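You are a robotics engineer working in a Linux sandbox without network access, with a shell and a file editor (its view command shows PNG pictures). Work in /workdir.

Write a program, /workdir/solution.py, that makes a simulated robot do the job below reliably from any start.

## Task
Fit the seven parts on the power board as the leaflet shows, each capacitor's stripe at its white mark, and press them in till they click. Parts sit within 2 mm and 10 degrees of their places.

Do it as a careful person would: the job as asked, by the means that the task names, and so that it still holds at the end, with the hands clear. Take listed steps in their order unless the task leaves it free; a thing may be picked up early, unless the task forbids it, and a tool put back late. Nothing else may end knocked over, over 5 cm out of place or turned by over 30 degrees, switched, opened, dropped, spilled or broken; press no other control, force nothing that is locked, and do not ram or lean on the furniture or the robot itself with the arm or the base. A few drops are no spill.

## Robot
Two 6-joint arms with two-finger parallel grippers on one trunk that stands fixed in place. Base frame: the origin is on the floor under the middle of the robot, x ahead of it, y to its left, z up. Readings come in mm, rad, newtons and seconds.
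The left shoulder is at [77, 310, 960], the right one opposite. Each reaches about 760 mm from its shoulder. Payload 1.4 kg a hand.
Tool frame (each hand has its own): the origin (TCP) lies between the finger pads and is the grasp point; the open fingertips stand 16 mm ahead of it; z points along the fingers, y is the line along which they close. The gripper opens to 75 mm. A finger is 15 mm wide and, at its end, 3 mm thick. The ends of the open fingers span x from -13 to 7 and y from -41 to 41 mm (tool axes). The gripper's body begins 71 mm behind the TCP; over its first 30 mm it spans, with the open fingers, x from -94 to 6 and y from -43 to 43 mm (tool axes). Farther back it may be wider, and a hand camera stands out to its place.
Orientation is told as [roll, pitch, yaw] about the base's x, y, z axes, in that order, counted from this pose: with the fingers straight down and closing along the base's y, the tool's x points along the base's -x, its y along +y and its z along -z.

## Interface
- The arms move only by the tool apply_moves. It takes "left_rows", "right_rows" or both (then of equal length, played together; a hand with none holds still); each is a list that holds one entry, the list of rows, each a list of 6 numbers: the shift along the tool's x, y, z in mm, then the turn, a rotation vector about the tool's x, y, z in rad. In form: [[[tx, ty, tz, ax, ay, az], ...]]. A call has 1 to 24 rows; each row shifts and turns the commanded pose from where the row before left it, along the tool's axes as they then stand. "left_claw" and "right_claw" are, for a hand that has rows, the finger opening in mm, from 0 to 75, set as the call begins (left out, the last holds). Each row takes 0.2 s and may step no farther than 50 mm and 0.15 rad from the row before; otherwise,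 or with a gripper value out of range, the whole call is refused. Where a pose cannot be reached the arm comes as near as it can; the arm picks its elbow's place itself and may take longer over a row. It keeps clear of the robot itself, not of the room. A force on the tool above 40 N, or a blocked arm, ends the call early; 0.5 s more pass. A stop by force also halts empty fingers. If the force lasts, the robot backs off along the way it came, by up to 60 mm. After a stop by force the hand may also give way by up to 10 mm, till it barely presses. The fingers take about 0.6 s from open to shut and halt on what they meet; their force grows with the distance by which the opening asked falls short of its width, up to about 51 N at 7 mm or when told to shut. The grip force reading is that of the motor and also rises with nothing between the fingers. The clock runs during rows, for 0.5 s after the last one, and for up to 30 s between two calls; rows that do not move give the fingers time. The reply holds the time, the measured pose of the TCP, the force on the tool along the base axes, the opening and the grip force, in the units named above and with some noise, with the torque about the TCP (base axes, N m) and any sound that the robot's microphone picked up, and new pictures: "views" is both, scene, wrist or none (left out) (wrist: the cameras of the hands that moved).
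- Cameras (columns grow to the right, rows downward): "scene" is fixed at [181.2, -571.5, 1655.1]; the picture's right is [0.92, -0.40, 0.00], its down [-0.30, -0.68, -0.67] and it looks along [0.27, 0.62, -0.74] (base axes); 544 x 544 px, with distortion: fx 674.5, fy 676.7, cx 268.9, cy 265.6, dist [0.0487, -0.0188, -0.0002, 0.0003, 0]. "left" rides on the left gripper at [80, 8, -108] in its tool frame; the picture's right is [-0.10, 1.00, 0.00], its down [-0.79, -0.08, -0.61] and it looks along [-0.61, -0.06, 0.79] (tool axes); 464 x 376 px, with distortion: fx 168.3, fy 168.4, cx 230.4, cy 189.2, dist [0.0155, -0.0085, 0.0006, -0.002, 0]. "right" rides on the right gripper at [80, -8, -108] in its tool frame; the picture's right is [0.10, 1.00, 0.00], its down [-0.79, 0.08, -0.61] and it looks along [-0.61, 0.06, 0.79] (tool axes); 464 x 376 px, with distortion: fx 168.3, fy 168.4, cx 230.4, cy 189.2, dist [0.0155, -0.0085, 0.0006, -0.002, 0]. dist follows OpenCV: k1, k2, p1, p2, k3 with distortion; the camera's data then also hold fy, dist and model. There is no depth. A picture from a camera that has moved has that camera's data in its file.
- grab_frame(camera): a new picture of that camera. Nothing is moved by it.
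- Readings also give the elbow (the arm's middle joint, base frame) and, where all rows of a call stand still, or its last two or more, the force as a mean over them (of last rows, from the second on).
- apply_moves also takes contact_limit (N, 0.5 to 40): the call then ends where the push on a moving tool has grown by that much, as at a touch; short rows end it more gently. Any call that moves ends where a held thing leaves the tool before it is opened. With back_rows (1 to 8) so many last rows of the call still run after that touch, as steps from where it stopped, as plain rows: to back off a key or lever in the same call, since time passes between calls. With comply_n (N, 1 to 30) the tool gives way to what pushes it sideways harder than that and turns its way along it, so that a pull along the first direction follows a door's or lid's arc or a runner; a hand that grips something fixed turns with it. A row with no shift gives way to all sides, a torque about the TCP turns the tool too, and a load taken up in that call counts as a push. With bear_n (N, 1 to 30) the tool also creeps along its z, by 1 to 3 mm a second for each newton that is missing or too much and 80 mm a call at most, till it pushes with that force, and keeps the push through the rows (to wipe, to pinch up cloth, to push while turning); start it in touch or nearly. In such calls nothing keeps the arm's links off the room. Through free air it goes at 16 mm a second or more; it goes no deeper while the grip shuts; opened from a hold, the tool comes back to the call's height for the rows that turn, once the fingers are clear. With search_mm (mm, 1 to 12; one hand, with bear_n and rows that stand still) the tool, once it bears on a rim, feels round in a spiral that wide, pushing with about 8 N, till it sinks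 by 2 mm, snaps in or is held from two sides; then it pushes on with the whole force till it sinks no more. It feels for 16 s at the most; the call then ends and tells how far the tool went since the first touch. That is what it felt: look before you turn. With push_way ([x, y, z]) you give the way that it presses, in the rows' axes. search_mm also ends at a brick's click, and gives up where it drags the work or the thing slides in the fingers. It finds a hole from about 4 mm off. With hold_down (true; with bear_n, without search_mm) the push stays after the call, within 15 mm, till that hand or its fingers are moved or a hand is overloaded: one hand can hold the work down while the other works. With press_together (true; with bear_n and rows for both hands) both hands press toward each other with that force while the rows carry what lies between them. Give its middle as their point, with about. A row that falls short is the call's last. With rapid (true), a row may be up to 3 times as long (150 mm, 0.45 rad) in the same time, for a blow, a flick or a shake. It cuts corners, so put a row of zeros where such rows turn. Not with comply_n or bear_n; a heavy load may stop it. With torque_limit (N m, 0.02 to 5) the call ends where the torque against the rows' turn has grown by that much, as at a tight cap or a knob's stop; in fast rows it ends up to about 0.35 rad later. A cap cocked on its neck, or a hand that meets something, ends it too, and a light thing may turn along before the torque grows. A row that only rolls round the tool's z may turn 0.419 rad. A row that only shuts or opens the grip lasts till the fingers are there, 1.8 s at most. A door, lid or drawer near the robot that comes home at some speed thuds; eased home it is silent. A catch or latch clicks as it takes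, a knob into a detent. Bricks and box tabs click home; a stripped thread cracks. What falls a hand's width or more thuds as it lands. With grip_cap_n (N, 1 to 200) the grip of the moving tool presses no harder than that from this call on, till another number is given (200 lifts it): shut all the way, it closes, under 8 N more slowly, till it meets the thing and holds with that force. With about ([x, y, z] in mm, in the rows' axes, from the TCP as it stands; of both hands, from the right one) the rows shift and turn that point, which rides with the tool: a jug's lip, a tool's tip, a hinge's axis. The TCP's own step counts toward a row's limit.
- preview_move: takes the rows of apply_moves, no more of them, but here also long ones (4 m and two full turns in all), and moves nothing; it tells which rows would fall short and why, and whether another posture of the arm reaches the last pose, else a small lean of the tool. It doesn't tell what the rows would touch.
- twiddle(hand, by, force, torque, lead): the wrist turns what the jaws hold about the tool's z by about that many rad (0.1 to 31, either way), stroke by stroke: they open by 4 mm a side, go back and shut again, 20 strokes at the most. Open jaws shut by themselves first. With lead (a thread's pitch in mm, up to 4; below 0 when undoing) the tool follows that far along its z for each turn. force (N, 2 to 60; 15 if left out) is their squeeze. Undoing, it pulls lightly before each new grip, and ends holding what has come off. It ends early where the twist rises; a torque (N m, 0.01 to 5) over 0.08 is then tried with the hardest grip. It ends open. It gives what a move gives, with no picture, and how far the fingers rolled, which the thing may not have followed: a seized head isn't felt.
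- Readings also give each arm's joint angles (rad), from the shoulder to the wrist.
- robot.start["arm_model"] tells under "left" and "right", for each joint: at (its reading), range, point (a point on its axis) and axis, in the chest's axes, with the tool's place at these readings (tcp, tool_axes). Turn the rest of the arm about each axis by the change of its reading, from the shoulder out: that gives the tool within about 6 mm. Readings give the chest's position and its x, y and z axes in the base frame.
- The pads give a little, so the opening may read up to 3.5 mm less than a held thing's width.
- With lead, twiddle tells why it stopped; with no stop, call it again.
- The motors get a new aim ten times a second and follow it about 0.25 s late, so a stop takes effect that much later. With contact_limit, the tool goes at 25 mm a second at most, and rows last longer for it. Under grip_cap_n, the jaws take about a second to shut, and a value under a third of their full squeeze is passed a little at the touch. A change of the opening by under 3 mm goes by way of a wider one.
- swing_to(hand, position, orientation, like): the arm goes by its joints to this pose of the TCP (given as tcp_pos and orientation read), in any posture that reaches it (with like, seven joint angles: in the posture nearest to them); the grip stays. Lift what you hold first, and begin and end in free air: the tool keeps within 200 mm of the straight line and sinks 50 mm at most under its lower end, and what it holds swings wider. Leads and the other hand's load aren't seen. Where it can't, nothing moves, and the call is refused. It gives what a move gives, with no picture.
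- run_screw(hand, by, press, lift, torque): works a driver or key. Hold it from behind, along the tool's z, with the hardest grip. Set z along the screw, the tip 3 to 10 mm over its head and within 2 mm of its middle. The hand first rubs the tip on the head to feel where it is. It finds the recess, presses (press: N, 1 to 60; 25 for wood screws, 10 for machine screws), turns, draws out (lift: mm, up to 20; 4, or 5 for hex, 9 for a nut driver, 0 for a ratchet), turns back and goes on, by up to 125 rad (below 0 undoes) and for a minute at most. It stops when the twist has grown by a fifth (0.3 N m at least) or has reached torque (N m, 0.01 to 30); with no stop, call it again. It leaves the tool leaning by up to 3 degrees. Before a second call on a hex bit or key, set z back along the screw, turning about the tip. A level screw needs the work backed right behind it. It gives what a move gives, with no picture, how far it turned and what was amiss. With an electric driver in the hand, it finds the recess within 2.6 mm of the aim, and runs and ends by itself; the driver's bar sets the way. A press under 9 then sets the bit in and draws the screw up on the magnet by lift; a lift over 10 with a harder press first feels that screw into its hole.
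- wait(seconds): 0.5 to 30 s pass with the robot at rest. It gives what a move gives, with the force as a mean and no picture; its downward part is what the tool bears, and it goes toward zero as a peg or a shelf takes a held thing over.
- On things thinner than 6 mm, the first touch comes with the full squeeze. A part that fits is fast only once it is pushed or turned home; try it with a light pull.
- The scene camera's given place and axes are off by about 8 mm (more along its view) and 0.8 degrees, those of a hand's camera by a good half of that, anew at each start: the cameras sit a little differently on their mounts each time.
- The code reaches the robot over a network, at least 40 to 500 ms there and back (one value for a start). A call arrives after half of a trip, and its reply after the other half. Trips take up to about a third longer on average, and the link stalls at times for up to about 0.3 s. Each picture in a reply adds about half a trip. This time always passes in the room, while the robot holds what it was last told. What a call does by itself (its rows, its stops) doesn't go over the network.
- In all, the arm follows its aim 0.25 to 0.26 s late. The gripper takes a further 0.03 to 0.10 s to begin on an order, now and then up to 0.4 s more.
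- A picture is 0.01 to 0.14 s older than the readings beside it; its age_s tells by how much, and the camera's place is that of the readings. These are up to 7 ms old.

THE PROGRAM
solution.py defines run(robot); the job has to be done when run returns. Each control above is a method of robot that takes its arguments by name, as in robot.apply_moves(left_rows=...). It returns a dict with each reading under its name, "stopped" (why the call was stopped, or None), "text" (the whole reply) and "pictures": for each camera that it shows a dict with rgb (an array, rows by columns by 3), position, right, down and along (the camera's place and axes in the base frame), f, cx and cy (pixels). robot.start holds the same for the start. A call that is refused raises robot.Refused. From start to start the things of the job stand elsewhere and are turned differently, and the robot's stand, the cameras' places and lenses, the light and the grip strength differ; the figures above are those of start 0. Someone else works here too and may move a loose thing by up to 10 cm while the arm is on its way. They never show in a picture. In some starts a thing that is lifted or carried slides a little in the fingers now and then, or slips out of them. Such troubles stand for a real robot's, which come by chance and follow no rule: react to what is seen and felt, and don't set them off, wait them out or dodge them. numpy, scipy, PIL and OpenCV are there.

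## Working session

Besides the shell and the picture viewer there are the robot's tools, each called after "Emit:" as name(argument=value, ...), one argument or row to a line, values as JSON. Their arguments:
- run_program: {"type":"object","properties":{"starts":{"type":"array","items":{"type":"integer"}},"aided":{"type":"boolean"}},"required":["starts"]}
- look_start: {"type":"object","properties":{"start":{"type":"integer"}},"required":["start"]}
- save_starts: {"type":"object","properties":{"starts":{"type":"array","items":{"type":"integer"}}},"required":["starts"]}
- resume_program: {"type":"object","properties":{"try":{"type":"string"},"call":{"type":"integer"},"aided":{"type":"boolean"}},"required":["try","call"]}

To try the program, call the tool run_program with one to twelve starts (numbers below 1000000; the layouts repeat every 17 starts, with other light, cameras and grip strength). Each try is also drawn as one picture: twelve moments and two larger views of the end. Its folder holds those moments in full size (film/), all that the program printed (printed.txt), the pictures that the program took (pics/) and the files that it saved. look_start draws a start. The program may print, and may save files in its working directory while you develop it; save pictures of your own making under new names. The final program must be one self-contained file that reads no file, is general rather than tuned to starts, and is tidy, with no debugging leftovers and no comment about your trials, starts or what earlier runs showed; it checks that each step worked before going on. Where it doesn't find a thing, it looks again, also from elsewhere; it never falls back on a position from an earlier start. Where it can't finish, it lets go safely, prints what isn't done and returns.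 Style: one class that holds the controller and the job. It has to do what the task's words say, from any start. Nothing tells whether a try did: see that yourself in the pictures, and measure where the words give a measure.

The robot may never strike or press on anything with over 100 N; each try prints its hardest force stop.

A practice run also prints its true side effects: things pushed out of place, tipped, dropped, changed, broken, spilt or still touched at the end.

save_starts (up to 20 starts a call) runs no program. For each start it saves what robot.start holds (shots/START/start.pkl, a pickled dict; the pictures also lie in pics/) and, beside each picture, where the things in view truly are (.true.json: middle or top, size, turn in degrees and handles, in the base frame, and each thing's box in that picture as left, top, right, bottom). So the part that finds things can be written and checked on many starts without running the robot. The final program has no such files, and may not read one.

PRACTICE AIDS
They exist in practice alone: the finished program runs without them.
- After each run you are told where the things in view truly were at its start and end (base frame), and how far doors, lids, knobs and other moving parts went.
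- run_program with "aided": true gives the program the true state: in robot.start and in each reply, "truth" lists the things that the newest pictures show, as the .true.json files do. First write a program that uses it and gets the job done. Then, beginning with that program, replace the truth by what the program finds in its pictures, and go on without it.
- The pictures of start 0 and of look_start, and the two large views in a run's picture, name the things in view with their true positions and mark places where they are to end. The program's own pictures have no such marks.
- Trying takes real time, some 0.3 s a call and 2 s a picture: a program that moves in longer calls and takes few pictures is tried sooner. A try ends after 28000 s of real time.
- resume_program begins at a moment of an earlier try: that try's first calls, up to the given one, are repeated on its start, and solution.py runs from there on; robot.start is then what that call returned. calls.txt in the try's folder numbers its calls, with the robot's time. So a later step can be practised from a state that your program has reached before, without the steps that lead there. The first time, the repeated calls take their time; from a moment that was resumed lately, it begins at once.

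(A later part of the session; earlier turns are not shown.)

```bash
cd /workdir; cat src/50_rig*; cat src/35_grasp*
```

```text
class Mishap(Exception):
    """A step that didn't work."""


class Moved(Mishap):
    """A part isn't where it was seen."""


class BoardFitter:
    """The arms' controller and the job."""

    def __init__(self, robot):
        self.robot = robot
        self.reply = robot.start
        self.lens = {name: make_lens(picture) for name, picture in robot.start["pictures"].items()}
        self.command = {hand: self.read_pose(hand) for hand in SIDE}
        self.mount = {hand: inv(self.command[hand]) @ camera_pose(robot.start["pictures"][hand]) for hand in SIDE}
        self.joints = {hand: self.read_joints(hand) for hand in SIDE}
        self.slack = {hand: np.zeros(6) for hand in SIDE}
        self.unknowns = {hand: USUAL.copy() for hand in SIDE}
        self.claw = {hand: 75.0 for hand in SIDE}
        self.trail = {hand: [] for hand in SIDE}
        self.board = None
        self.sightings = []
        self.adrift = set()
        self.heard, self.clicks = [], 0
        self.prepare_job()

    # ------------------------------------------------------------ readings

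    def read_pose(self, hand):
        rotation = Rotation.from_euler("xyz", self.reply[hand + "_orientation"]).as_matrix()
        return pose(rotation @ DOWN, self.reply[hand + "_tcp_pos"])

    def read_joints(self, hand):
        q, side = np.delete(self.reply[hand + "_joint angles"], 2), SIDE[hand]
        q = np.array([-side * q[0], q[1], q[2], q[3], side * (q[4] - math.pi / 2), side * q[5]])
        finer = inverse(hand, self.read_pose(hand), -0.2)
        return finer if finer is not None and abs(finer - q).max() < 0.01 else q

    def force(self, hand):
        return np.array(self.reply[hand + "_ft_force"])

    def opening(self, hand):
        return self.reply[hand + "_grip_width"]

    def tool(self, hand):
        """Where the tool truly is."""
        return true_pose(hand, self.unknowns[hand], self.joints[hand], self.slack[hand])

    def joints_for(self, hand, target, margin=0.02):
        """The motor angles that truly bring the tool to target; None if it is out of reach."""
        q = inverse(hand, inv(base_error(hand, self.unknowns[hand])) @ target, -0.1)
        if q is None:
            return None
        q = q - joint_error(hand, self.unknowns[hand], q, self.slack[hand])
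        return q if leeway(q) >= margin else None

    def rough_joints(self, hand, targets):
        return solve(hand, inv(base_error(hand, self.unknowns[hand])) @ targets) - self.unknowns[hand][:6]

    def absorb(self, reply, ways=()):
        """Takes in a reply: counts the parts that snap in or pop out, and follows the play in the joints along their ways."""
        self.reply = reply
        sounds = re.findall("snap|click|pop", " ".join(re.findall("heard.*", reply["text"].lower())))
        self.heard += sounds
        self.clicks += len(sounds) - 2 * sounds.count("pop")
        if "heard" in reply["text"]: self.log("~~", re.findall("heard.*", reply["text"]))  #DBG
        for hand in SIDE:
            motor, passed = self.joints[hand], []
            for q in dict(ways).get(hand, [])[:-1]:
                motor = np.clip(motor, q - DEAD_BAND, q + DEAD_BAND)
                passed.append(motor)
            for q in passed + [self.read_joints(hand)]:
                self.slack[hand] = np.clip(self.slack[hand] + (q - self.joints[hand]) / PLAY, -1, 1)
                self.joints[hand] = q

    # ------------------------------------------------------------ motion

    def drive(self, ways, rest=1, claws=(), views=None, **options):
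        """Sends the hands through lists of commanded joint angles. Tells whether they went all the way."""
        self.claw.update(claws)
        length = max(len(way) for way in ways.values()) + rest
        frames = {}
        for hand, way in ways.items():
            frames[hand] = [self.command[hand]]
            for q in way:
                frames[hand] += line(frames[hand][-1], forward(hand, q), 49.0, 0.149)
            length = max(length, len(frames[hand]) - 1 + rest)
        for way in frames.values():
            way += [way[-1]] * (length + 1 - len(way))
        for first in range(0, length, 24):
            order, told = dict(options), {}
            for hand, way in frames.items():
                part = way[first:first + 25]
                order[hand + "_rows"] = [[twist_of(inv(a) @ b).tolist() for a, b in zip(part, part[1:])]]
                order[hand + "_claw"] = float(self.claw[hand])
                told[hand] = [q for q in (inverse(hand, frame, -0.2) for frame in part[1:]) if q is not None]
            if views and first + 24 >= length:
                order["views"] = views
            reply = self.robot.apply_moves(**order)
            self.absorb(reply, () if reply["stopped"] else told)
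            self.command.update({hand: way[first:first + 25][-1] for hand, way in frames.items()})
            cut_short = reply["stopped"] or "out of reach" in reply["text"]
            if cut_short:
                self.log("!! drive", extra(self))  #DBG
                self.adrift = set(SIDE)
                self.anchor()
            self.check_loads()
            if cut_short:
                return False
        return True

    def check_loads(self):
        for hand, held in self.held.items():
            if held and self.opening(hand) < held.width - 6:
                self.held[hand], held.part.last_seen = None, self.tool(hand)[:3, 3]
                raise Mishap(f"the {held.part.kind.name} slipped out of the {hand} hand")

    def anchor(self):
        """After a stop it isn't known what the arms are told: tells them to stand where they are."""
        for hand in sorted(self.adrift):
            self.command[hand] = self.read_pose(hand)
            with contextlib.suppress(self.robot.Refused):
                self.absorb(self.robot.swing_to(hand=hand, position=self.reply[hand + "_tcp_pos"],
                                                orientation=self.reply[hand + "_orientation"],
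                                                like=self.reply[hand + "_joint angles"]))
                self.adrift.remove(hand)
            self.log("anchor", hand, self.adrift, deg6(twist_of(inv(self.command[hand]) @ self.read_pose(hand))), extra(self))  #DBG

    def against_friction(self, hand, way, lead=0.0):
        """Commands for a way of motor angles: each joint is led by as much as its friction holds it back."""
        commands, last = [], self.joints[hand]
        for q in way:
            commands.append(np.clip(q + DEAD_BAND * np.clip((q - last) / 0.002, -1, 1) + lead, LOWEST, HIGHEST))
            last = q
        return commands

    def joints_near(self, hand, frame):
        """Motor angles for a tool pose, or for one a little nearer to the shoulder if it is too far."""
        inward = unit((ROOT[hand] - frame[:3, 3]) * (1, 1, 0))
        for back in range(0, 60, 2):
            q = self.joints_for(hand, pose(None, back * inward) @ frame, -0.1)
            if q is not None and q[2] > 0.45:
                return np.clip(q, LOWEST + 0.01, HIGHEST - 0.01)
        raise Mishap(f"the {hand} hand can't reach its aim")

    def straight(self, hand, target, step=9.0, **options):
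        """Takes the tool straight to target, or as near to it as the arm reaches."""
        way = [self.joints_near(hand, frame) for frame in line(self.tool(hand), target, step, 0.1)]
        if not self.drive({hand: self.against_friction(hand, way)}, **options):
            raise Mishap(f"the {hand} hand was stopped")

    def lift(self, hand, **options):
        self.straight(hand, shift(z=HOVER) @ self.tool(hand), **options)

    def withdraw(self, hand, **options):
        self.straight(hand, self.tool(hand) @ shift(z=-STAND_OFF), **options)

    def approach(self, hand, target, back, lead=0.0, tries=3):
        """Brings the tool to target from the place that lies by back from it. Gives the lead that this takes.

        The joints stick and slip alike each time, so a miss is made up for by backing off and coming again."""
        for _ in range(tries):
            start, end = (self.joints_near(hand, frame) for frame in (pose(None, back) @ target, target))
            way = joint_line(hand, self.joints[hand], start, 12.0, 0.1) + list(np.linspace(start, end, 4)[1:])
            went = self.drive({hand: self.against_friction(hand, way, lead)})
            miss, off = end - self.joints[hand], norm(self.tool(hand)[:3, 3] - target[:3, 3])
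            self.log("  approach", hand, deg6(twist_of(inv(target) @ self.tool(hand))), np.rint(miss * 1e3), self.force(hand))  #DBG
            if not went or off > 5 and norm(self.force(hand)) > 11:
                self.shunned[hand].append(end)
                raise Mishap(f"the {hand} hand has met something")
            lead = lead + np.clip(miss, -0.01, 0.01)
            if off < 1.2:
                break
        return lead

    def pushing(self, hand, q, point, force):
        """The command with which the arm, standing at q, presses with this force at a point."""
        return q + jacobian(hand, q, point)[:3].T @ force / STIFFNESS

    def set_claw(self, hand, width, rest=3, **options):
        self.drive({hand: []}, rest, {hand: width}, **options)

    # ------------------------------------------------------------ pictures and calibration

    def view(self, hand, picture):
        rgb = picture["rgb"]
        self.white[hand] = white_of(rgb, self.white[hand])
        return Record(hand=hand, rgb=rgb, lens=self.lens[hand], q=self.joints[hand], slack=self.slack[hand],
                      opening=self.opening(hand), on_board=None, white=self.white[hand], offset=np.zeros(3),
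                      other=inv(self.tool(hand)) @ self.tool(OTHER[hand]), other_opening=self.opening(OTHER[hand]))

    def look(self, hand):
        picture = self.reply.get("pictures", {}).pop(hand, None)
        if picture is None:
            picture = self.robot.grab_frame(camera=hand)["pictures"][hand]
        return self.view(hand, picture)

    def eye(self, hand):
        """The camera's true pose on the tool."""
        return self.mount[hand] @ twist(self.unknowns[hand][24:])

    def camera(self, view):
        """The camera's pose as the calibrated arm tells it."""
        return true_pose(view.hand, self.unknowns[view.hand], view.q, view.slack) @ self.eye(view.hand)

    def match_print(self, view, search=0, hidden=None):
        """Finds the board's print in a view. Gives the camera's pose over it, with its spread; None if it isn't seen."""
        red = view.rgb[:, :, 0].astype(np.float32) / 255
        dark = (view.rgb[:, :, 1] < max(75, 0.26 * view.white[1])).astype(np.uint8)
        dark = cv2.dilate(cv2.morphologyEx(dark, cv2.MORPH_OPEN, np.ones((5, 5))), np.ones((7, 7))) > 0
        camera = inv(self.board) @ self.camera(view)
        if search:
            spans = np.arange(-(search // 15), search // 15 + 1)
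            camera = search_print(view.lens, camera, red, search, spans * 3 * DEG, np.clip(spans[::2], -1, 1) * 10)
        found = align_print(view.lens, camera, red, dark if hidden is None else dark | hidden,
                            (4, 2, 1.2, 0.7) if search else (2.5, 1.2, 0.7))
        self.log("sight", view.hand, found and (found[2], twist_of(inv(self.camera(view)) @ self.board @ found[0])))  #DBG
        if found is None or found[2] < 0.6:
            return None
        off = twist_of(inv(camera) @ found[0])
        if not search and (norm(off[:3]) > 6 or norm(off[3:]) > 2.5 * DEG):
            return None
        return Record(hand=view.hand, q=view.q, slack=view.slack, on_board=found[0], spread=found[1])

    def sight_board(self, view, search=0, hidden=None):
        """Tells whether a view shows the board's print, and calibrates the arms by it."""
        seen = self.match_print(view, search, hidden)
        if seen:
            view.on_board = seen.on_board
            self.sightings.append(seen)
            self.calibrate()
        return bool(seen)

    def calibrate(self):
        """Fits both arms' unknowns and the board's place to all sightings of the board and the fingers."""
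        for _ in range(2):
            normal, pull = np.diag(np.r_[1e-4, 1e-4, 1.0, 1 / SPREAD ** 2, 1 / SPREAD ** 2]), np.zeros(63)
            slot = {"left": np.s_[3:33], "right": np.s_[33:]}
            for hand in SIDE:
                pull[slot[hand]] = (USUAL - self.unknowns[hand]) / SPREAD ** 2
            for seen in self.sightings:
                hand, camera = seen.hand, self.camera(seen)
                local = np.kron(np.eye(2), camera[:3, :3].T)

                def about(centre):
                    return local @ np.block([[np.eye(3), skew(centre - camera[:3, 3])], [np.zeros((3, 3)), np.eye(3)]])

                by_joint = local @ jacobian(hand, seen.q, camera[:3, 3])
                slopes = np.zeros((6, 63))
                slopes[:, :3] = -about(self.board[:3, 3])[:, (0, 1, 5)]
                slopes[:, slot[hand]] = np.c_[by_joint, by_joint * gravity_torque(hand, seen.q),
                                              by_joint * seen.slack, about(ROOT[hand]), np.eye(6)]
                noise = by_joint * (7e-4, 4e-4, 6e-4, 1e-3, 1e-3, 1e-3)
                weight = inv(seen.spread + noise @ noise.T + np.diag([0.02] * 3 + [1e-7] * 3))
                miss = twist_of(inv(camera) @ self.board @ seen.on_board)
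                if len(self.sightings) > 8:
                    weight /= max(1.0, miss @ weight @ miss / 30)
                normal += slopes.T @ weight @ slopes
                pull += slopes.T @ weight @ miss
            step = np.linalg.solve(normal, pull)
            self.board = pose(rot_z(step[2]) @ self.board[:3, :3], self.board[:3, 3] + (step[0], step[1], 0))
            for hand in SIDE:
                self.unknowns[hand] = self.unknowns[hand] + step[slot[hand]]

# ---------------------------------------------------------------- grasps

GRASP = np.dtype([("tool", float, (4, 4)), ("width", float), ("area", float), ("centre", float, 3)])
APPROACH_ROOM, RELEASE_ROOM = 14.0, 8.0
BODY_MARGIN, HANDS_MARGIN = 7.0, 18.0
STAND_OFF, HOVER = 34.0, 45.0
PASSING, LAYING_DOWN, PAIRS = 1.5, 11.5, 24000
SETBACKS = 12
STAR_POINTS = [rot_z(k * 165 * DEG)[:, 0] * np.interp(k, (0, 1, 3, 11, 14), (0, 0.7, 1.4, 1.2, 0.15)) for k in range(15)]
STAR = np.vstack([np.linspace(a, b, 4)[1:] for a, b in zip(STAR_POINTS, STAR_POINTS[1:])])
SIDES = np.array([unit(way) for way in itertools.product((-2, -1, 0, 1, 2), repeat=3) if 2 in np.abs(way)])


def grasps_of(kind):
    """The ways to grip a part: the tool's pose in its frame, the opening, the area held and that area's centre."""
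    found = []
    for hold, side, angle in itertools.product(kind.pinches, (1, -1), range(0, 360, 15)):
        across, along = side * hold.way, turn(hold.way * angle * DEG) @ np.roll(hold.way, 1)
        axes, middle = np.c_[np.cross(across, along), across, along], hold.spots.mean(0)
        spots, points = (hold.spots - middle) @ axes, (kind.points - middle) @ axes
        wider = points[abs(points[:, 1]) > hold.width / 2 + 0.7]
        x, z = (grid.reshape(-1, 1) for grid in np.meshgrid(np.arange(-15.5, 18, 1.5), np.arange(-27, 0.1, 1.5)))
        held = pad_share(spots[:, 0] - x, spots[:, 2] - z)
        free = (off_pad(wider[:, 0] - x, wider[:, 2] - z) > 1.5).all(1)
        for k in np.flatnonzero(free & (held.sum(1) > max(14, kind.radius - 2))):
            found.append((pose(axes, middle + axes @ (x[k, 0], 0, z[k, 0])), hold.width, held[k].sum(),
                          held[k] @ hold.spots / held[k].sum()))
    return np.array(found, GRASP)


def spun(grasps, angles):
    """The grasps, turned about the part's own axis by each of the angles."""
    result = np.tile(grasps, (len(angles), 1))
    for row, angle in zip(result, angles):
        row["tool"], row["centre"] = pose(rot_z(angle)) @ row["tool"], row["centre"] @ rot_z(angle).T
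    return result.ravel()


def pinch_of(kind, grip):
    return max(kind.pinches, key=lambda hold: abs(hold.way @ grip[1, :3]))


def grasp_of(kind, grip):
    """The grasp that a part's pose in the hand amounts to."""
    hold = pinch_of(kind, grip)
    x, _, z = carry(grip, hold.spots).T
    held = pad_share(x, z) + 1e-6
    return np.array((inv(grip), hold.width, held.sum(), held @ hold.spots / held.sum()), GRASP)


def centred(kind, grip):
    """A part's pose in the hand, once the fingers have brought it to their middle and squared it up."""
    way, centre = pinch_of(kind, grip).way, grasp_of(kind, grip)["centre"]
    if kind.round:
        way, centre = grip[1, :3] * (1, 1, 0), centre * UP
    way, centre = grip[:3, :3] @ way, carry(grip, centre)
    return pose(turn_between(way, (0, np.sign(way[1]), 0)), centre * (1, 0, 1)) @ pose(None, -centre) @ grip


def followed(kind, tool, old, new):
    """A tool's pose, moved along with a part from old to new; a round part's spin doesn't count."""
    if kind.round:
        new = pose(turn_between(old[:3, 2], new[:3, 2]) @ old[:3, :3], new[:3, 3])
    return new @ inv(old) @ tool


def passing_costs(hand, give, takes, eye):
    """Rates the other hand's grasps on a part that hand holds by the grasp give; inf where the hands would meet.

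    eye is the place of the other hand's camera on its tool: it should see the part, and not against the hand."""
    costs, width = np.full(len(takes), np.inf), round(float(give["width"]))
    for opening in np.unique(takes["width"]):
        some, opening = np.flatnonzero(takes["width"] == opening), round(opening)
        across = inv(give["tool"]) @ takes["tool"][some]
        giving, taking = (hand, width, RELEASE_ROOM / 2), (OTHER[hand], opening, APPROACH_ROOM / 2 - 2)
        tips = finger_points(*taking[1:]).reshape(4, 4, -1, 3)[::3, ::2, -5:].reshape(-1, 3)
        clear = finger_distance(carry(across, tips), *giving[1:]).min(1) > 2
        some, across, gaps = some[clear], across[clear], []
        for frames, one, two in ((across, taking, giving), (inv(across), giving, taking)):
            fingers, body = carry(frames, finger_points(*one[1:])), carry(frames, body_points(*one[:2]))
            gaps += [finger_distance(fingers, *two[1:]),
                     body_distance(np.hstack([fingers[:, ::5], body]), *two[:2]) - HANDS_MARGIN]
        gaps = np.hstack(gaps).min(1)
        centre = carry(inv(give["tool"]), takes["centre"][some])
        ray = centre - carry(across, eye[None])[:, 0]
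        sight = centre[:, None] + ray[:, None] * np.r_[-0.7:-0.05:0.05, 0.15:1:0.1][:, None]
        blocked = np.clip(1 - hand_distance(sight, hand, width) / 8, 0, 1)
        costs[some] = (np.where(gaps > 2, 9 / np.maximum(gaps, 1), np.inf)
                       + 2 * blocked[:, :13].max(1) + 0.7 * blocked[:, 13:].max(1))
    return costs
```

```bash
cd /workdir; cat src/40_fit*; cat dev/summ.py; cat dev/modes.py; cat dev/p9.py; cat dev/dbg.py
```

```text
# ---------------------------------------------------------------- drawing a part and fitting it to pictures

NOISE = np.array([0.06, 0.035, 0.025], np.float32)
PICTURE_BLUR = 0.85
EVIDENCE = 0.15
SCAN_STEP = 1.4
SURE = 250.0


def ray_ways(rays, camera):
    r = camera[..., None, None, :3, :3].astype(np.float32)
    return [rays[..., 0] * r[..., k, 0] + rays[..., 1] * r[..., k, 1] + r[..., k, 2] for k in range(3)]


def cast(solids, rays, camera):
    """Depth and face number where each ray meets the solids; camera, or a stack of them, is given in their frame."""
    way = ray_ways(rays, camera)
    per = [1 / np.where(abs(w) < 1e-6, np.float32(1e-6), w) for w in way]
    span = [abs(p) for p in per]
    depth, label = np.full(way[0].shape, np.inf, np.float32), np.full(way[0].shape, -1, np.int16)
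    for number, solid in enumerate(solids):
        offset = np.moveaxis(np.float32(solid.middle - camera[..., None, None, :3, 3]), -1, 0)
        half = solid.half.tolist()
        axes = range(3) if solid.axis is None else [solid.axis]
        enter = [offset[k] * per[k] - half[k] * span[k] for k in axes]
        leave = [near + 2 * half[k] * span[k] for near, k in zip(enter, axes)]
        if solid.axis is not None:
            i, j = (k for k in range(3) if k != solid.axis)
            square = way[i] * way[i] + way[j] * way[j] + 1e-9
            aside = way[i] * offset[j] - way[j] * offset[i]
            inside = half[i] ** 2 * square - aside * aside
            middle, chord = (way[i] * offset[i] + way[j] * offset[j]) / square, np.sqrt(abs(inside)) / square
            chord = np.copysign(chord, inside)
            enter.append(middle - chord)
            leave.append(middle + chord)
        near = functools.reduce(np.maximum, enter)
        hit = (near < functools.reduce(np.minimum, leave)) & (near < depth) & (near > 0)
        face = (near == enter[1])[hit].astype(np.int16)
        if solid.axis is None:
            face[(near == enter[2])[hit]] = 2
        elif half[i] > 4:
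            face += face * (3 * np.clip(aside[hit] / np.sqrt(square[hit]) / half[i] + 1, 0, 1.99)).astype(np.int16)
            if solid.stripe:
                x, y, z = ((near * way[k] - offset[k])[hit] for k in range(3))
                striped = (y * math.tan(solid.stripe) < -abs(x)) & (z > 0.01 - half[2])
                face[striped] = STRIPE + (face[striped] > 0)
        depth[hit], label[hit] = near[hit], face + number * FACES
    return depth, label


def finger_depth(rays, camera, opening, grow):
    """Depth at which rays meet the fingers, grown by a margin; camera is given in the tool's frame."""
    way, depth = np.stack(ray_ways(rays, camera)), np.full(rays.shape[:2], np.inf, np.float32)
    for side, (thick, slope, front) in itertools.product((1, -1), ((4.9, 0.16, TIP_Z), (2.5, 0.42, -5))):
        planes = np.array([(1, 0, 0, FLAT_X), (0, 0, 1, front), (0, 0, -1, 100), (-0.72, 0, 0.69, 14.6),
                           (0, -side, 0, -opening / 2), (0, side, slope, opening / 2 + thick)])
        planes[:, 3] += grow * np.array([1, 1, 1, 1, 0.3, 1])
        rate = np.tensordot(planes[:, :3].astype(np.float32), way, 1)
        reach = np.float32(planes[:, 3] - planes[:, :3] @ camera[:3, 3])[:, None, None] / (rate + 1e-9)
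        near, far = np.where(rate < 0, reach, 0).max(0), np.where(rate < 0, np.inf, reach).min(0)
        depth = np.where(near < far, np.minimum(depth, near), depth)
    return depth


def spread_over(image, known, sigma=1.5):
    """Fills in an image from its known pixels."""
    total = weight = 0
    known = known.astype(np.float32)
    for scale, share in ((1, 1), (2.5, 1e-2), (8, 1e-4)):
        total = total + share * blur(image * known[..., None], sigma * scale)
        weight = weight + share * blur(known, sigma * scale)
    return (total + 1e-9 * image) / (weight[..., None] + 1e-9)


def ray_grid(half, f, factor=1):
    steps = ((np.arange((2 * half + 1) * factor) + 0.5) / factor - 0.5 - half) / f
    return np.dstack(np.meshgrid(steps, steps)).astype(np.float32)


def make_shot(view, camera, centre, radius, step):
    """What a camera at the same place would show that looks straight at a ball, with pixels of at least step mm."""
    local = (centre - camera[:3, 3]) @ camera[:3, :3]
    turned = pose(turn_between(UP, local))
    grain = norm(local) / view.lens.f * max(local[2] / norm(local), 0.4) ** 1.5
    step = max(step, 0.9 * grain)
    half, f = math.ceil(radius / step) + 2, norm(local) / step
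    rays = ray_grid(half, f)
    pixels = project(view.lens, inv(turned), np.dstack([rays, np.ones(rays.shape[:2])])).reshape(rays.shape)
    smooth = 0.5 * math.sqrt(max((step / grain) ** 2 - 1, 0.1))
    rgb = cv2.remap(blur(balanced(view), smooth), pixels.astype(np.float32), None, cv2.INTER_CUBIC)
    return Record(view=view, camera=camera @ turned, turned=turned, f=f, half=half, step=step, rays=rays,
                  fine=ray_grid(half, f, 2), rgb=rgb, image=rgb @ OPPONENT.T, ground=None, weight=min(step / grain, 1.5),
                  blur=math.hypot(PICTURE_BLUR, smooth) * grain / step, slip=0.7, shifted=np.zeros(3),
                  ceiling=255 / view.white, cover=np.full(rays.shape[:2], np.inf, np.float32),
                  usable=in_picture(view.lens, pixels, 1))


def ground_of(shot, known):
    """What a shot would show without the things in it, given the pixels that show bare ground."""
    filled = np.where(known[..., None], shot.image, spread_over(shot.image, known))
    return cv2.medianBlur(filled.astype(np.float32), 5)


def misfit(difference, spread=NOISE):
    return np.log1p(((difference / spread) ** 2).sum(-1) / 6)


def scan(kind, turns, shots, centre, offsets):
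    """Rates a part in each of the turns with its middle at centre plus each of the offsets. More is better."""
    frames = np.array([pose(rotation, centre - rotation @ kind.middle) for rotation in turns])
    used, total = np.unique(kind.materials), 0
    for shot in shots:
        gains = []
        for colour, light, hue in (list(MATERIALS.values())[number] for number in used):
            spread = np.hypot(NOISE, (light, hue, 0.6 * hue))
            lit, shaded = (misfit(shot.image - OPPONENT @ np.minimum(np.multiply(colour, share), shot.ceiling), spread)
                           for share in (1, 0.6))
            gains.append(misfit(shot.image - shot.ground) - np.minimum(lit + 0.15, shaded + 0.22))
        gains = np.clip(gains, -1, 1).astype(np.float32) * (shot.usable & (shot.cover == np.inf))
        size = min(math.ceil(kind.radius / shot.step), shot.half)
        label = cast(kind.solids, ray_grid(size, shot.f), inv(frames) @ shot.camera)[1]
        drawn = np.where(label < 0, -1, kind.materials[label])[:, None] == used[:, None, None]
        local = (centre + offsets - shot.camera[:3, 3]) @ shot.camera[:3, :3]
        moves = np.rint(local[..., :2] / local[..., 2:] * shot.f).astype(int)
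        reach = abs(moves).max()
        rim = reach + size - shot.half
        gains = np.pad(gains, ((0, 0), (rim, rim), (rim, rim))) if rim >= 0 else gains[:, -rim:rim, -rim:rim]
        windows = np.lib.stride_tricks.sliding_window_view(gains, drawn.shape[1:]).reshape((2 * reach + 1) ** 2, -1)
        scores = drawn.reshape(len(frames), -1).astype(np.float32) @ windows.T
        cells = (moves[..., 1] + reach) * (2 * reach + 1) + moves[..., 0] + reach
        total = total + shot.step ** 2 * np.take_along_axis(scores, np.broadcast_to(cells, (len(frames), cells.shape[-1])), 1)
    return total / len(shots)


def compare(kind, frame, shot, soften=0.0, slopes=True):
    """Draws a part into a shot with the colours that fit best. Gives the cost and its normal equations."""
    depth, label = cast(kind.solids, shot.fine, inv(frame) @ shot.camera)
    size = len(shot.rays)
    result = Record(cost=0.0, normal=np.zeros((6, 6)), pull=np.zeros(6), area=0, miss=1.0)
    present = np.bincount(label.ravel() + 1, minlength=1) > 0
    present[0] = True
    faces = np.flatnonzero(present[1:])
    if not len(faces):
        return result
    pixel = (np.arange(2 * size)[:, None] // 2 * size + np.arange(2 * size) // 2) * (len(faces) + 1)
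    shares = np.bincount((pixel + np.cumsum(present)[label + 1] - 1).ravel(), minlength=size * size * (len(faces) + 1))
    shares = blur(shares.reshape(size, size, -1).astype(np.float32) / 4, math.hypot(shot.blur, soften))
    behind, shares = shares[..., :1], shares[..., 1:]
    depth = np.minimum(np.minimum(depth[::2, ::2], depth[1::2, 1::2]), np.minimum(depth[::2, 1::2], depth[1::2, ::2]))
    hidden = (shot.cover < depth) | (shot.cover < np.inf) & (behind[..., 0] > 0.1)
    usable = blur((shot.usable & ~hidden).astype(np.float32), 0.5 + soften) > 0.85
    ground = shot.ground
    if ground is None:
        known = (behind[..., 0] > 0.98) & usable
        ground = np.where(known[..., None], shot.image, spread_over(shot.image, known))
    image, ground = (blur(a, soften) if soften else a for a in (shot.image, ground))
    near = usable & (behind[..., 0] < 0.99)
    if near.sum() < 10:
        return result
    share, wanted = shares[near], (image - behind * ground)[near]
    usual = np.minimum(kind.colours[faces], shot.ceiling) @ OPPONENT.T
    stiff = (6 + share.sum(0)[:, None] / 4) * (NOISE / kind.spreads[faces]) ** 2
    weight = np.ones(len(share), np.float32)
    for _ in range(2):
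        gram, target = share.T @ (share * weight[:, None]), (share * weight[:, None]).T @ wanted
        systems = gram + stiff.T[:, :, None] * np.eye(len(faces))
        colours = np.linalg.solve(systems, (target + stiff * usual).T[..., None])[..., 0].T.astype(np.float32)
        miss = (wanted - share @ colours) / NOISE
        weight = 1 / (1 + (miss ** 2).sum(1) / 6)
    odd_colours = (stiff * ((colours - usual) / NOISE) ** 2).sum()
    result.cost = shot.weight * (6 * (-np.log(weight) - misfit((image - ground)[near])).sum() + odd_colours)
    result.area, result.miss = near.sum(), float(-np.log(weight).mean())
    result.drawn = (shares @ colours + behind * ground, usable)  #DBG
    if slopes:
        gy, gx = ((a - b * ground)[near] * (shot.f / NOISE)
                  for a, b in zip(np.gradient(shares @ colours, axis=(0, 1)), np.gradient(1 - behind, axis=(0, 1))))
        solid = depth < np.inf
        z = (blur(np.where(solid, depth, 0), 1.0 + soften) / (blur(solid.astype(np.float32), 1.0 + soften) + 1e-12))[near]
        z = np.maximum(z, 20)[:, None]
        x, y = shot.rays[near].T[..., None]
        push = np.stack([gx / z, gy / z, -(gx * x + gy * y) / z], -1) @ shot.camera[:3, :3].T
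        lever = carry(shot.camera, np.c_[x * z, y * z, z]) - carry(frame, kind.middle)
        slope = -np.concatenate([push, np.cross(lever[:, None], push)], -1)
        for k in range(3):
            weighted = slope[:, k] * weight[:, None]
            shared = share.T @ weighted
            result.normal += shot.weight * (slope[:, k].T @ weighted - shared.T @ np.linalg.solve(systems[k], shared))
            result.pull += shot.weight * weighted.T @ miss[:, k]
    return result


def nudged(kind, frame, step):
    """A part's pose after a small shift and a turn about its middle, both along the world's axes."""
    middle = carry(frame, kind.middle)
    return pose(None, middle + step[:3]) @ pose(turn(step[3:])) @ pose(None, -middle) @ frame


def apart(kind, frame, other):
    """The step that takes a part from the pose other to the pose frame."""
    return np.r_[carry(frame, kind.middle) - carry(other, kind.middle), turn_of(frame[:3, :3] @ other[:3, :3].T)]


def trusting(*spreads):
    return np.diag(1 / np.square(spreads))


def refine(kind, frame, shots, prior, softens):
    """Fits a part's pose to shots, each of which may be off by its slip.

    prior tells, for a pose, the step by which it is off from what is expected and the information on that."""
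    slips = np.array([shot.shifted for shot in shots])
    stiff = np.repeat([1 / shot.slip ** 2 for shot in shots], 3)
    for soften in softens:
        off, trust = prior(frame)
        normal, pull = np.diag(np.r_[[0.03] * 3, [6.0] * 3, stiff]), np.r_[-trust @ off, -stiff * slips.ravel()]
        normal[:6, :6] += trust
        for number, shot in enumerate(shots):
            fit = compare(kind, pose(None, slips[number]) @ frame, shot, soften)
            spread = np.c_[np.eye(6), np.kron(np.eye(len(shots))[number], np.eye(6, 3))]
            normal += EVIDENCE / (1 + soften ** 2) * spread.T @ fit.normal @ spread
            pull += EVIDENCE / (1 + soften ** 2) * spread.T @ fit.pull
        step = np.linalg.solve(normal, pull)
        step *= 1.25 / max(1, norm(step[:3]) / 3, norm(step[3:6]) / 0.25)
        frame, slips = nudged(kind, frame, step[:6]), slips + step[6:].reshape(-1, 3)
    fits = [compare(kind, pose(None, slip) @ frame, shot, slopes=False) for slip, shot in zip(slips, shots)]
    (off, trust), area = prior(frame), sum(fit.area for fit in fits)
    return Record(kind=kind, pose=frame, slips=slips, spread=inv(normal)[:6, :6], area=area,
                  cost=EVIDENCE * sum(fit.cost for fit in fits) + off @ trust @ off + stiff @ slips.ravel() ** 2,
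                  miss=sum(fit.miss * fit.area for fit in fits) / area if area else 9.0)


def resting(kind, frame):
    """The turn about a level axis by which a part is off from lying flat, and the heights it could lie at."""
    up = frame[2, :3]
    way = kind.rests[(kind.rests @ up).argmax()]
    if kind.round and abs(way[2]) < 0.5:
        way = unit(up * (1, 1, 0))
    above = ((kind.middle - kind.points) @ way).max()
    floors = [TABLE_Z, BLOCK_Z, BOARD_Z] + [BLOCK_Z - PIN_LENGTH, BOARD_Z - PIN_LENGTH] * bool(way[2] > 0.99)
    return turn_of(turn_between(UP, frame[:3, :3] @ way)), np.array(floors) + above


def lying_prior(kind, tilt, drop):
    """Expects a part to lie flat on the table, a block or the board, but gives way where it plainly doesn't."""
    def prior(frame):
        lean, heights = resting(kind, frame)
        gaps = carry(frame, kind.middle)[2] - heights
        off = np.r_[0, 0, gaps[abs(gaps).argmin()], lean]
        lean_spread, drop_spread = math.hypot(tilt, norm(lean) / 4), math.hypot(drop, off[2] / 3)
        return off, trusting(1e3, 1e3, drop_spread, lean_spread, lean_spread, 1e3)
    return prior


def polished(fits, shots, tilt, drop):
    """Refines guesses at how a part lies. Gives the fits, the best first."""
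    return sorted((refine(fit.kind, fit.pose, shots, lying_prior(fit.kind, tilt, drop), (0.8, 0, 0, 0)) for fit in fits),
                  key=lambda fit: fit.cost)


def holding_prior(kind, grip, slide, tilt, spin):
    """Expects a part near a pose in the hand; the fingers leave it free to slide and tilt between them."""
    spread = np.diag(np.square([slide, 0.6, slide, 0.012, tilt, 0.012]))
    spread[3:, 3:] += kind.round * spin ** 2 * np.outer(grip[:3, 2], grip[:3, 2])
    trust = inv(spread)
    return lambda frame: (apart(kind, frame, grip), trust)


def standing_prior(kind, prior, board):
    """Adds to a prior that the part's pins stand on the board."""
    def standing(frame):
        off, trust = prior(frame)
        foot, up = carry(frame, kind.tips.mean(0)), board[:3, 2]
        slope = np.r_[up, np.cross(foot - carry(frame, kind.middle), up)] / 0.3
        both = trust + np.outer(slope, slope)
        return np.linalg.solve(both, trust @ off + slope * ((foot - board[:3, 3]) @ up) / 0.3), both
    return standing


def distinct(fits, count):
    """The best of the fits that differ from each other."""
    kept = []
    for fit in sorted(fits, key=lambda fit: fit.cost):
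        if len(kept) < count and not any(alike(fit, other) for other in kept):
            kept.append(fit)
    return kept


def with_rivals(fits, count, share):
    """The best of the fits, and the best of each other kind of part that gains at least that share of what they do."""
    fits = distinct(fits, len(fits))
    return [fit for k, fit in enumerate(fits)
            if k < count or fit.cost < share * fits[0].cost and all(fit.kind is not other.kind for other in fits[:k])]


def alike(fit, other, angle=27 * DEG):
    if fit.kind is not other.kind:
        return False
    steps = [apart(fit.kind, fit.pose @ pose(rot_z(spin)), other.pose) for spin in (0, math.pi)[:1 + fit.kind.half_turn]]
    return any(norm(step[:3]) < 7 and norm(step[3:]) < angle for step in steps)


def convincing(fits, gain, rivalry):
    """Tells whether the best fit explains enough for what it leaves unexplained, and more than other kinds of parts do."""
    best = fits[0]
    return (best.miss < 0.45 and best.cost < -gain * max(best.miss, 0.12) * best.area
            and all(fit.kind is best.kind or fit.cost > rivalry * best.cost for fit in fits))


def weigh(part, fits):
    """Gives the best of the fits, and keeps all that come near it as the ways in which the part may be turned."""
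    fits = distinct(fits, 6)
    best = fits[0]
    part.ways = [Record(turn=inv(best.pose) @ fit.pose, cost=fit.cost - best.cost)
                 for fit in fits if fit.kind is best.kind and fit.cost < best.cost + SURE]
    return best


def lined_up(kind, frame, shot, reach):
    """The shift across a shot's line of sight, by up to reach, at which a part fits it best."""
    steps = np.linspace(-reach, reach, 5)
    moves = [shot.camera[:3, :2] @ step for step in itertools.product(steps, steps) if norm(step) < 1.2 * reach]
    return min(moves, key=lambda move: (move @ move) / shot.slip ** 2
               + EVIDENCE * compare(kind, pose(None, move) @ frame, shot, 1.0, slopes=False).cost)


def lying_guesses(kind, shots, centre, reach, floors, thorough):
    """The likeliest ways in which a part of this kind lies near centre, with its lowest point at one of the floors.

    A thorough list is longer, and holds the best guess for each face that the part can rest on."""
    ways = list(kind.rests)
    if kind.round:
        ways = [UP, -UP] + [rot_z(spin * DEG) @ (1, 0, 0) for spin in range(0, 360, 60)]
    turns = np.array([rot_z(yaw * DEG) @ turn_between(way, UP) for way in ways for yaw in range(0, 360, 20)])
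    steps = np.arange(-reach, reach + 0.1, SCAN_STEP)
    level = np.array([(x, y, 0) for x in steps for y in steps if math.hypot(x, y) <= reach])
    heights = ((kind.middle - kind.points) @ turns[:, 2].T).max(0)[:, None] + floors
    offsets = (level + (heights - centre[2])[..., None, None] * UP).reshape(len(turns), -1, 3)
    scores = scan(kind, turns, shots, centre, offsets)
    guesses = [Record(kind=kind, cost=-row.max(), pose=pose(rotation, centre + moves[row.argmax()] - rotation @ kind.middle))
               for rotation, moves, row in zip(turns, offsets, scores)]
    if thorough:
        return distinct(distinct(guesses, 10) + [distinct(guesses[k:k + 18], 1)[0] for k in range(0, len(turns), 18)], 20)
    return distinct([guess for guess in guesses if -guess.cost > max(0.6 * scores.max(), 5)], 5)


import sys,glob,re
tot={}
for d in sorted(glob.glob('/workdir/runs/%s_start*'%sys.argv[1])):
    L=open(d+'/out.txt').read().split('\n');s=int(d.split('start')[1]);out=[];cur=None
    for l in L:
        w=l.split()
        if len(w)<2: continue
        if w[1]=='=====': cur=[w[3] if w[2] in('barrel','ring') else w[2][:5],int(w[0]),''];out.append(cur)
        elif cur is None: continue
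        elif w[1]=='PICK': cur[2]+='P'
        elif w[1]=='inspect': cur[2]+='i'
        elif w[1]=='PLAN': cur[2]+='H' if 'pass' in l else 'L' if ' lay ' in l else ''
        elif w[1]=='pressed': cur[2]+='*' if 'snap' in l else '.'
        elif w[1]=='!!!': cur[2]+='!'
        elif w[1]=='!!': cur[2]+='#'
        elif w[1]=='NAMED': cur[2]+='n'
    end=[l for l in L if ' END ' in l]
    print(s,'L%d'%(s%17),'t0=%d'%out[0][1] if out else '',' '.join('%s:%s'%(a,c) for a,b,c in out),'END',end[0].split()[0] if end else '?')
import re,glob,sys,collections
S=collections.defaultdict(lambda:[0,0]);K=collections.defaultdict(lambda:[0,0])
for f in sorted(sum((glob.glob(f'/workdir/runs/{b}*/out.txt') for b in sys.argv[1:]),[])):
    cur=None
    for l in open(f):
        m=re.match(r'\d+ CYCLE (\D+) (\d+)',l)
        if m: cur=[m[1],min(int(m[2]),2),0,False]; S[cur[2],cur[1]][1]+=1;K[cur[0],cur[1]][1]+=1
        m=re.match(r'\d+ MODE (\d)',l)
        if m: S[cur[2],cur[1]][1]-=1; cur[2]=int(m[1]); S[cur[2],cur[1]][1]+=1
        if 'released' in l: S[cur[2],cur[1]][0]+=1;K[cur[0],cur[1]][0]+=1
for m in range(4): print(m,[S[m,c] for c in range(3)])
for k in sorted({k for k,_ in K}): print(k,[K[k,c] for c in range(3)])

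def run(robot):
    watchdog(4200)
    f=BoardFitter(Tape(robot))
    try: f.run()
    except Exception:
        import traceback; f.log(traceback.format_exc()); print(traceback.format_exc()[-400:])
    import resource; f.log('END',time.process_time(),f.robot.n,resource.getrusage(0).ru_maxrss//1024,'MB')

import os, pickle, time, threading, sys, json
np.set_printoptions(precision=2, suppress=True, linewidth=220)
def watchdog(seconds):
    t=threading.Timer(seconds,lambda: os._exit(3)); t.daemon=True; t.start()
def _log(self,*a):
    if not hasattr(self,'_out'): self._out=open('out.txt','w')
    print('%.0f'%self.reply['clock'],*[('%.2f'%x if isinstance(x,(float,np.floating)) else x) for x in a],file=self._out,flush=True)
BoardFitter.log=_log
def deg6(t): return np.asarray(t)*[1,1,1,1/DEG,1/DEG,1/DEG]
def _keep(self,what,*a):
    import copy
    def slim(x):
        if isinstance(x,list): return [slim(y) for y in x]
        if isinstance(x,Record) and hasattr(x,'lens'): x=copy.copy(x);x.lens=None
        return x
    with open('keep.pkl','ab') as o: pickle.dump((what,self.reply['clock'],dict(self.unknowns),self.board,*map(slim,a)),o)
BoardFitter.keep=_keep
def extra(f): return [l for l in f.reply['text'].split('\n') if not l.startswith(('left_','right_','chest','clock','right joints','left joints'))] or ''
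LIMIT=1900
def _versus(self,kind,frame):
    """where the truth is against this pose: shift of the centre, yaw and tilt"""
    r=vars(self.robot).get('robot') if isinstance(self.robot,(Record,)) or type(self.robot).__name__=='Tape' else None; exact=r.exact if type(r).__name__=='Fake' else None
    if exact:
        return min((deg6(apart(kind,frame,p@pose(rot_z(s)))) for k,p in exact() if k is kind for s in (0,math.pi)[:1+kind.half_turn]),key=lambda d:norm(d[:3])+norm(d[3:])/20)
    T=[t for t in self.reply.get('truth') or [] if t['name']==kind.name]
    c=carry(frame,(0,0,(kind.height-5)/2))
    if not T: return ''
    t=min(T,key=lambda t:norm(c-t['centre']))
    return 'vs %s yaw %.0f/%.0f tilt %.0f/%.0f'%(np.round(c-t['centre'],1),np.degrees(np.arctan2(frame[1,0],frame[0,0])),t['yaw'],np.degrees(np.arccos(np.clip(frame[2,2],-1,1))),t['tilt'])
def _safe(self,*a):
    try: return _versus(self,*a)
    except Exception as e: return 'versus? %r'%e
BoardFitter.versus=_safe
```

```bash
cd /workdir; python3 dev/summ.py 020; cat src/30_parts* | head -160
```

```text
1768 L0 t0=189 jack:P*** choke:PiHi.* small:PiHi* small:Pi.* trans:P* heat:Pnn!n!PiiiH!iH!iLnP!nPiHiiHi.* large:P.* END 1214
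1769 L1 t0=146 jack:P* choke:PiHi* small:Pi* small:PiiiiLnPiiiiHiiii* trans:P* heat:P* large:P..* END 805
1770 L2 t0=168 jack:PiiHi* choke:PiHi* small:Pi.* small:P..* trans:P*# heat:PiHiHi* large:P....* END 810
1771 L3 t0=161 jack:P* choke:PiHi* small:P* small:P* trans:P* heat:P* large:P* END 564
1772 L4 t0=201 jack:P* choke:PiHi* small:P* small:Pi* trans:P.* heat:P** large:P* END 658
1775 L7 t0=173 jack:P!nP!nPiiii........!iiiH!iH!iHiiLnPi* choke:PiHi* small:PiiHi* small:Pi.* trans:P* heat:P.* large:P...* END 1275
1776 L8 t0=164 jack:P* choke:P* small:PiiHi* small:Pi****** trans:P* heat:PiHi.* large:P.....* END 891
1777 L9 t0=182 jack:PiiiLnPiiHi* choke:P.....* small:P* small:P.* trans:P* heat:P* large:P........!ii.* END 861
1779 L11 t0=171 jack:PiLnPiiHi* choke:PiHi* small:Pi* small:P* trans:Pii* heat:P* large:P.....!ii........!ii..* END 970
1781 L13 t0=150 jack:P!nP!nP.* choke:P#!nPiHi* small:Pi* small:P..* trans:P* heat:P#!nPiHi..* large:PiHi* END 853
1782 L14 t0=153 jack:P* choke:nnn!PiHi.* small:PiHi* small:PiiiiHi* trans:Pii* heat:PiiHi#!#!nPiH!iiiiHi* large:PiHi.* END 1230
1783 L15 t0=191 jack:PiiiHii* choke:P* small:PiiiHiHiHi* small:P.* trans:P* heat:PiHi* large:P* END 896
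# ---------------------------------------------------------------- the parts

# Each material's usual colour, and how much its brightness and its hue vary from face to face.
MATERIALS = dict(black=((0.16, 0.16, 0.18), 0.10, 0.02), blue=((0.16, 0.25, 0.55), 0.12, 0.08),
                 white=((0.75, 0.75, 0.75), 0.18, 0.03), metal=((0.46, 0.46, 0.49), 0.24, 0.06),
                 yellow=((0.68, 0.56, 0.10), 0.16, 0.12), red=((0.6, 0.15, 0.1), 0.12, 0.08),
                 copper=((0.42, 0.22, 0.08), 0.13, 0.07), green=((0.18, 0.36, 0.17), 0.12, 0.07),
                 pink=((0.68, 0.48, 0.55), 0.2, 0.08))
OPPONENT = np.array([[1 / 3, 1 / 3, 1 / 3], [0.5, 0, -0.5], [-0.25, 0.5, -0.25]], np.float32)
PIN_LENGTH = 5.0
FACES, STRIPE = 16, 14


def slab(material, x, y, z):
    low, high = np.array([x, y, z], float).T
    return Record(material=material, axis=None, middle=(low + high) / 2, half=(high - low) / 2)


def rod(material, axis, middle, radius, length, stripe=0.0):
    half = np.full(3, float(radius))
    half[axis] = length / 2
    return Record(material=material, axis=axis, middle=np.array(middle, float), half=half, stripe=stripe)


def pinch(axis, faces, *patches, force=200):
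    """Two faces across an axis, and the ranges along the other two axes where fingers find a hold on them."""
    spots = np.array([spot for patch in patches
                      for spot in itertools.product(*(np.arange(low + 0.5, high) for low, high in patch))])
    return Record(way=np.eye(3)[axis], width=faces[1] - faces[0], force=force,
                  spots=np.insert(spots, axis, np.mean(faces), 1))


def resting_ways(points, middle):
    """The directions in a part that can point up while it lies on a level face."""
    faces = ConvexHull(points - middle).equations
    feet = -faces[:, :3] * faces[:, 3:]
    steady = (feet @ faces[:, :3].T + faces[:, 3]).max(1) < 0.15
    ways = [UP]
    for face in sorted(faces[steady], key=lambda face: -face[3]):
        if all(angle_between(-face[:3], way) > 25 * DEG for way in ways):
            ways.append(-face[:3])
    return np.array(ways)


def flips(centre, *turns):
    """Turns of a part about a point in it, each given as degrees about its x, y and z."""
    return [pose(None, centre) @ pose(rot_x(x * DEG) @ rot_y(y * DEG) @ rot_z(z * DEG)) @ inv(pose(None, centre))
            for x, y, z in turns]


def make_kind(name, solids, pins, bodies, pinches, twins, half_turn=False):
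    """A part in its own frame: the origin is the middle of its seat and the axes are the board's.

    solids are what is seen of it, bodies the simpler shapes that bound it, pinches where it can be gripped,
    twins the turns after which it looks much the same."""
    solids = solids + [rod("metal", 2, (x, y, -2.2), 0.55, 4.4) for x, y in pins]
    tips = np.array([(x, y, -PIN_LENGTH) for x, y in pins])
    points = [tips]
    for body in bodies:
        surface = box_points(body.half, 5.5)
        if body.axis is not None:
            across = [k for k in range(3) if k != body.axis]
            surface[:, across] /= np.maximum(norm(surface[:, across], axis=1) / body.half[across[0]], 1)[:, None]
        points.append(surface + body.middle)
    points = np.vstack(points)
    low, high = points[len(tips):].min(0), points[len(tips):].max(0)
    middle = (low + high) / 2
    materials = ["white" if face >= STRIPE else solid.material for solid in solids for face in range(FACES)]
    shades = [MATERIALS[material] for material in materials]
    return Record(name=name, solids=solids, tips=tips, bodies=bodies, points=points, half_turn=half_turn,
                  pinches=pinches, twins=twins,
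                  middle=middle, half=(high - low) / 2, height=high[2], radius=norm(points - middle, axis=1).max(),
                  round=len(bodies) == 1 and bodies[0].axis is not None, rests=resting_ways(points, middle),
                  materials=np.array([list(MATERIALS).index(material) for material in materials]),
                  colours=np.array([colour for colour, _, _ in shades]),
                  spreads=np.array([(light, hue, hue * 0.6) for _, light, hue in shades]))


def capacitor(name, material, radius, height, pitch):
    can = rod(material, 2, (0, 0, height / 2), radius, height, stripe=31.5 * DEG)
    return make_kind(name, [can, rod("metal", 2, (0, 0, height - 0.4), 0.7 * radius, 1.0)],
                     [(0, -pitch / 2), (0, pitch / 2)], [can], [pinch(0, (-radius, radius), ((-2, 2), (0, height)))],
                     flips(can.middle, (0, 180, 0), *((0, 0, spin) for spin in range(60, 360, 60))))


def barrel_jack():
    body, nose = slab("black", (-11, 7), (-6.4, 6.4), (0, 11)), rod("metal", 0, (9, 0, 5.9), 4.5, 4)
    solids = [body, nose, rod("black", 0, (10.6, 0, 5.9), 2.75, 1.0), slab("metal", (-8.5, -6.2), (-6.6, 6.6), (3.1, 11.2)),
              slab("metal", (-0.5, 3.5), (-1, 1), (10, 11.1))]
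    pins = [(-7.4, 0), (2.6, 0), (-2.4, -4.5)]
    return make_kind("barrel jack", solids, pins, [body, nose],
                     [pinch(0, (-11, 11), ((-3, 3), (2, 10))), pinch(1, (-6.5, 6.5), ((-11, 7), (0, 11))),
                      pinch(2, (-PIN_LENGTH, 11), *(((x - 1.5, x + 1.4), (y - 1.5, y + 1.4)) for x, y in pins), force=12)],
                     flips((0, 0, 5.7), (90, 0, 0), (180, 0, 0), (270, 0, 0), (0, 0, 180)))


def ring_choke():
    base = slab("black", (-11, 11), (-7, 7), (0, 3))
    solids = [base]
    for angle in np.arange(14) * 360 / 14:
        wound = abs(math.sin(angle * DEG)) > 0.3
        x, z = 7.1 * math.sin(angle * DEG), 13.6 + 7.1 * math.cos(angle * DEG)
        solids.append(rod("copper" if wound else "green", 1, (x, 0, z), 3.1, 8 if wound else 5.8))
    return make_kind("ring choke", solids, [(-7.5, 0), (7.5, 0)], [base, rod("copper", 1, (0, 0, 13.6), 10.4, 10)],
                     [pinch(0, (-10.7, 10.7), ((-5, 5), (11.3, 15.3)), ((-7, 7), (0, 3))),
                      pinch(1, (-5, 5), ((-7, 7), (6, 21)))], flips((0, 0, 12), (0, 180, 0)), half_turn=True)


def transformer():
    base, core = slab("black", (-13, 13), (-13, 13), (0, 3.9)), slab("black", (-14.9, 14.9), (-5.9, 5.9), (3.9, 25.1))
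    winding = slab("yellow", (-9.6, 9.6), (-11.2, 11.2), (5.5, 21.2))
    solids = [base, core, winding, slab("yellow", (-15.1, 15.1), (-4.3, 4.3), (5.8, 25.3)),
              rod("red", 2, (0, -8.2, 21.3), 2.3, 0.8)]
    return make_kind("transformer", solids, [(-4, 10), (4, 10), (-9, -10), (9, -10)], [base, core, winding],
                     [pinch(0, (-15, 15), ((-6, 6), (4, 25))), pinch(1, (-11.5, 11.5), ((-9, 9), (6, 21)))],
                     flips((0, 0, 12), (0, 0, 180)))


def heat_sink():
    chip = slab("black", (-5.1, 5.1), (-7.3, -2.6), (0, 13.5))
    solids = [slab("metal", (-12, 12), (-2.6, 0.5), (0, 27.3)), chip, slab("metal", (-5.1, 5.1), (-3.6, -2.6), (13.5, 20.4)),
              rod("black", 1, (0, -4.7, 17.1), 2.55, 2)]
    solids += [slab("metal", (x - 0.7, x + 0.7), (0.5, 7.4), (0, 27.3)) for x in np.linspace(-11.3, 11.3, 6)]
    pins = [(-9, -1.2), (9, -1.2), (0, -5.7)]
    return make_kind("heat sink", solids, pins, [slab("metal", (-12, 12), (-2.6, 7.4), (0, 27.3)), chip],
                     [pinch(0, (-12, 12), ((-2.7, 7.3), (0, 27))), pinch(1, (-7.5, 7.5), ((-5, 5), (0, 13))),
                      pinch(2, (-PIN_LENGTH, 27), *(((x - 2, x + 1.9), (y - 1.5, y + 1.4)) for x, y in pins), force=15)],
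                     flips((0, 2.4, 13.5), (180, 0, 0), (0, 180, 0), (0, 0, 180)))


JACK, CHOKE, TRANSFORMER, HEAT_SINK = barrel_jack(), ring_choke(), transformer(), heat_sink()
SMALL_CAP = capacitor("small capacitor", "blue", 6.5, 21.2, 5)
LARGE_CAP = capacitor("large capacitor", "black", 11, 31.5, 10)
# The leaflet's steps: what goes where on the board.
LEAFLET = [(JACK, (52.4, -28)), (CHOKE, (-43, -26)), (SMALL_CAP, (44, 29)), (SMALL_CAP, (44, 2)),
           (TRANSFORMER, (0, 20)), (HEAT_SINK, (3, -26.3)), (LARGE_CAP, (-44, 20))]


def part_distance(kind, points):
    """Distance of points, given in the part's frame, from its body."""
    nearest = np.inf
    for body in kind.bodies:
        local, half = points - body.middle, body.half
        if body.axis is not None:
            across = [k for k in range(3) if k != body.axis]
            local = np.stack([norm(local[..., across], axis=-1), local[..., body.axis]], -1)
            half = half[[across[0], body.axis]]
        nearest = np.minimum(nearest, box_distance(local, half))
    return nearest


def grown(kind, margin):
    """A part's bodies with a margin all round."""
    return [Record(axis=body.axis, middle=body.middle, half=body.half + margin, stripe=0) for body in kind.bodies]


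def fixture(frame, half):
    return Record(pose=frame, back=inv(frame), half=np.array(half, float))
```

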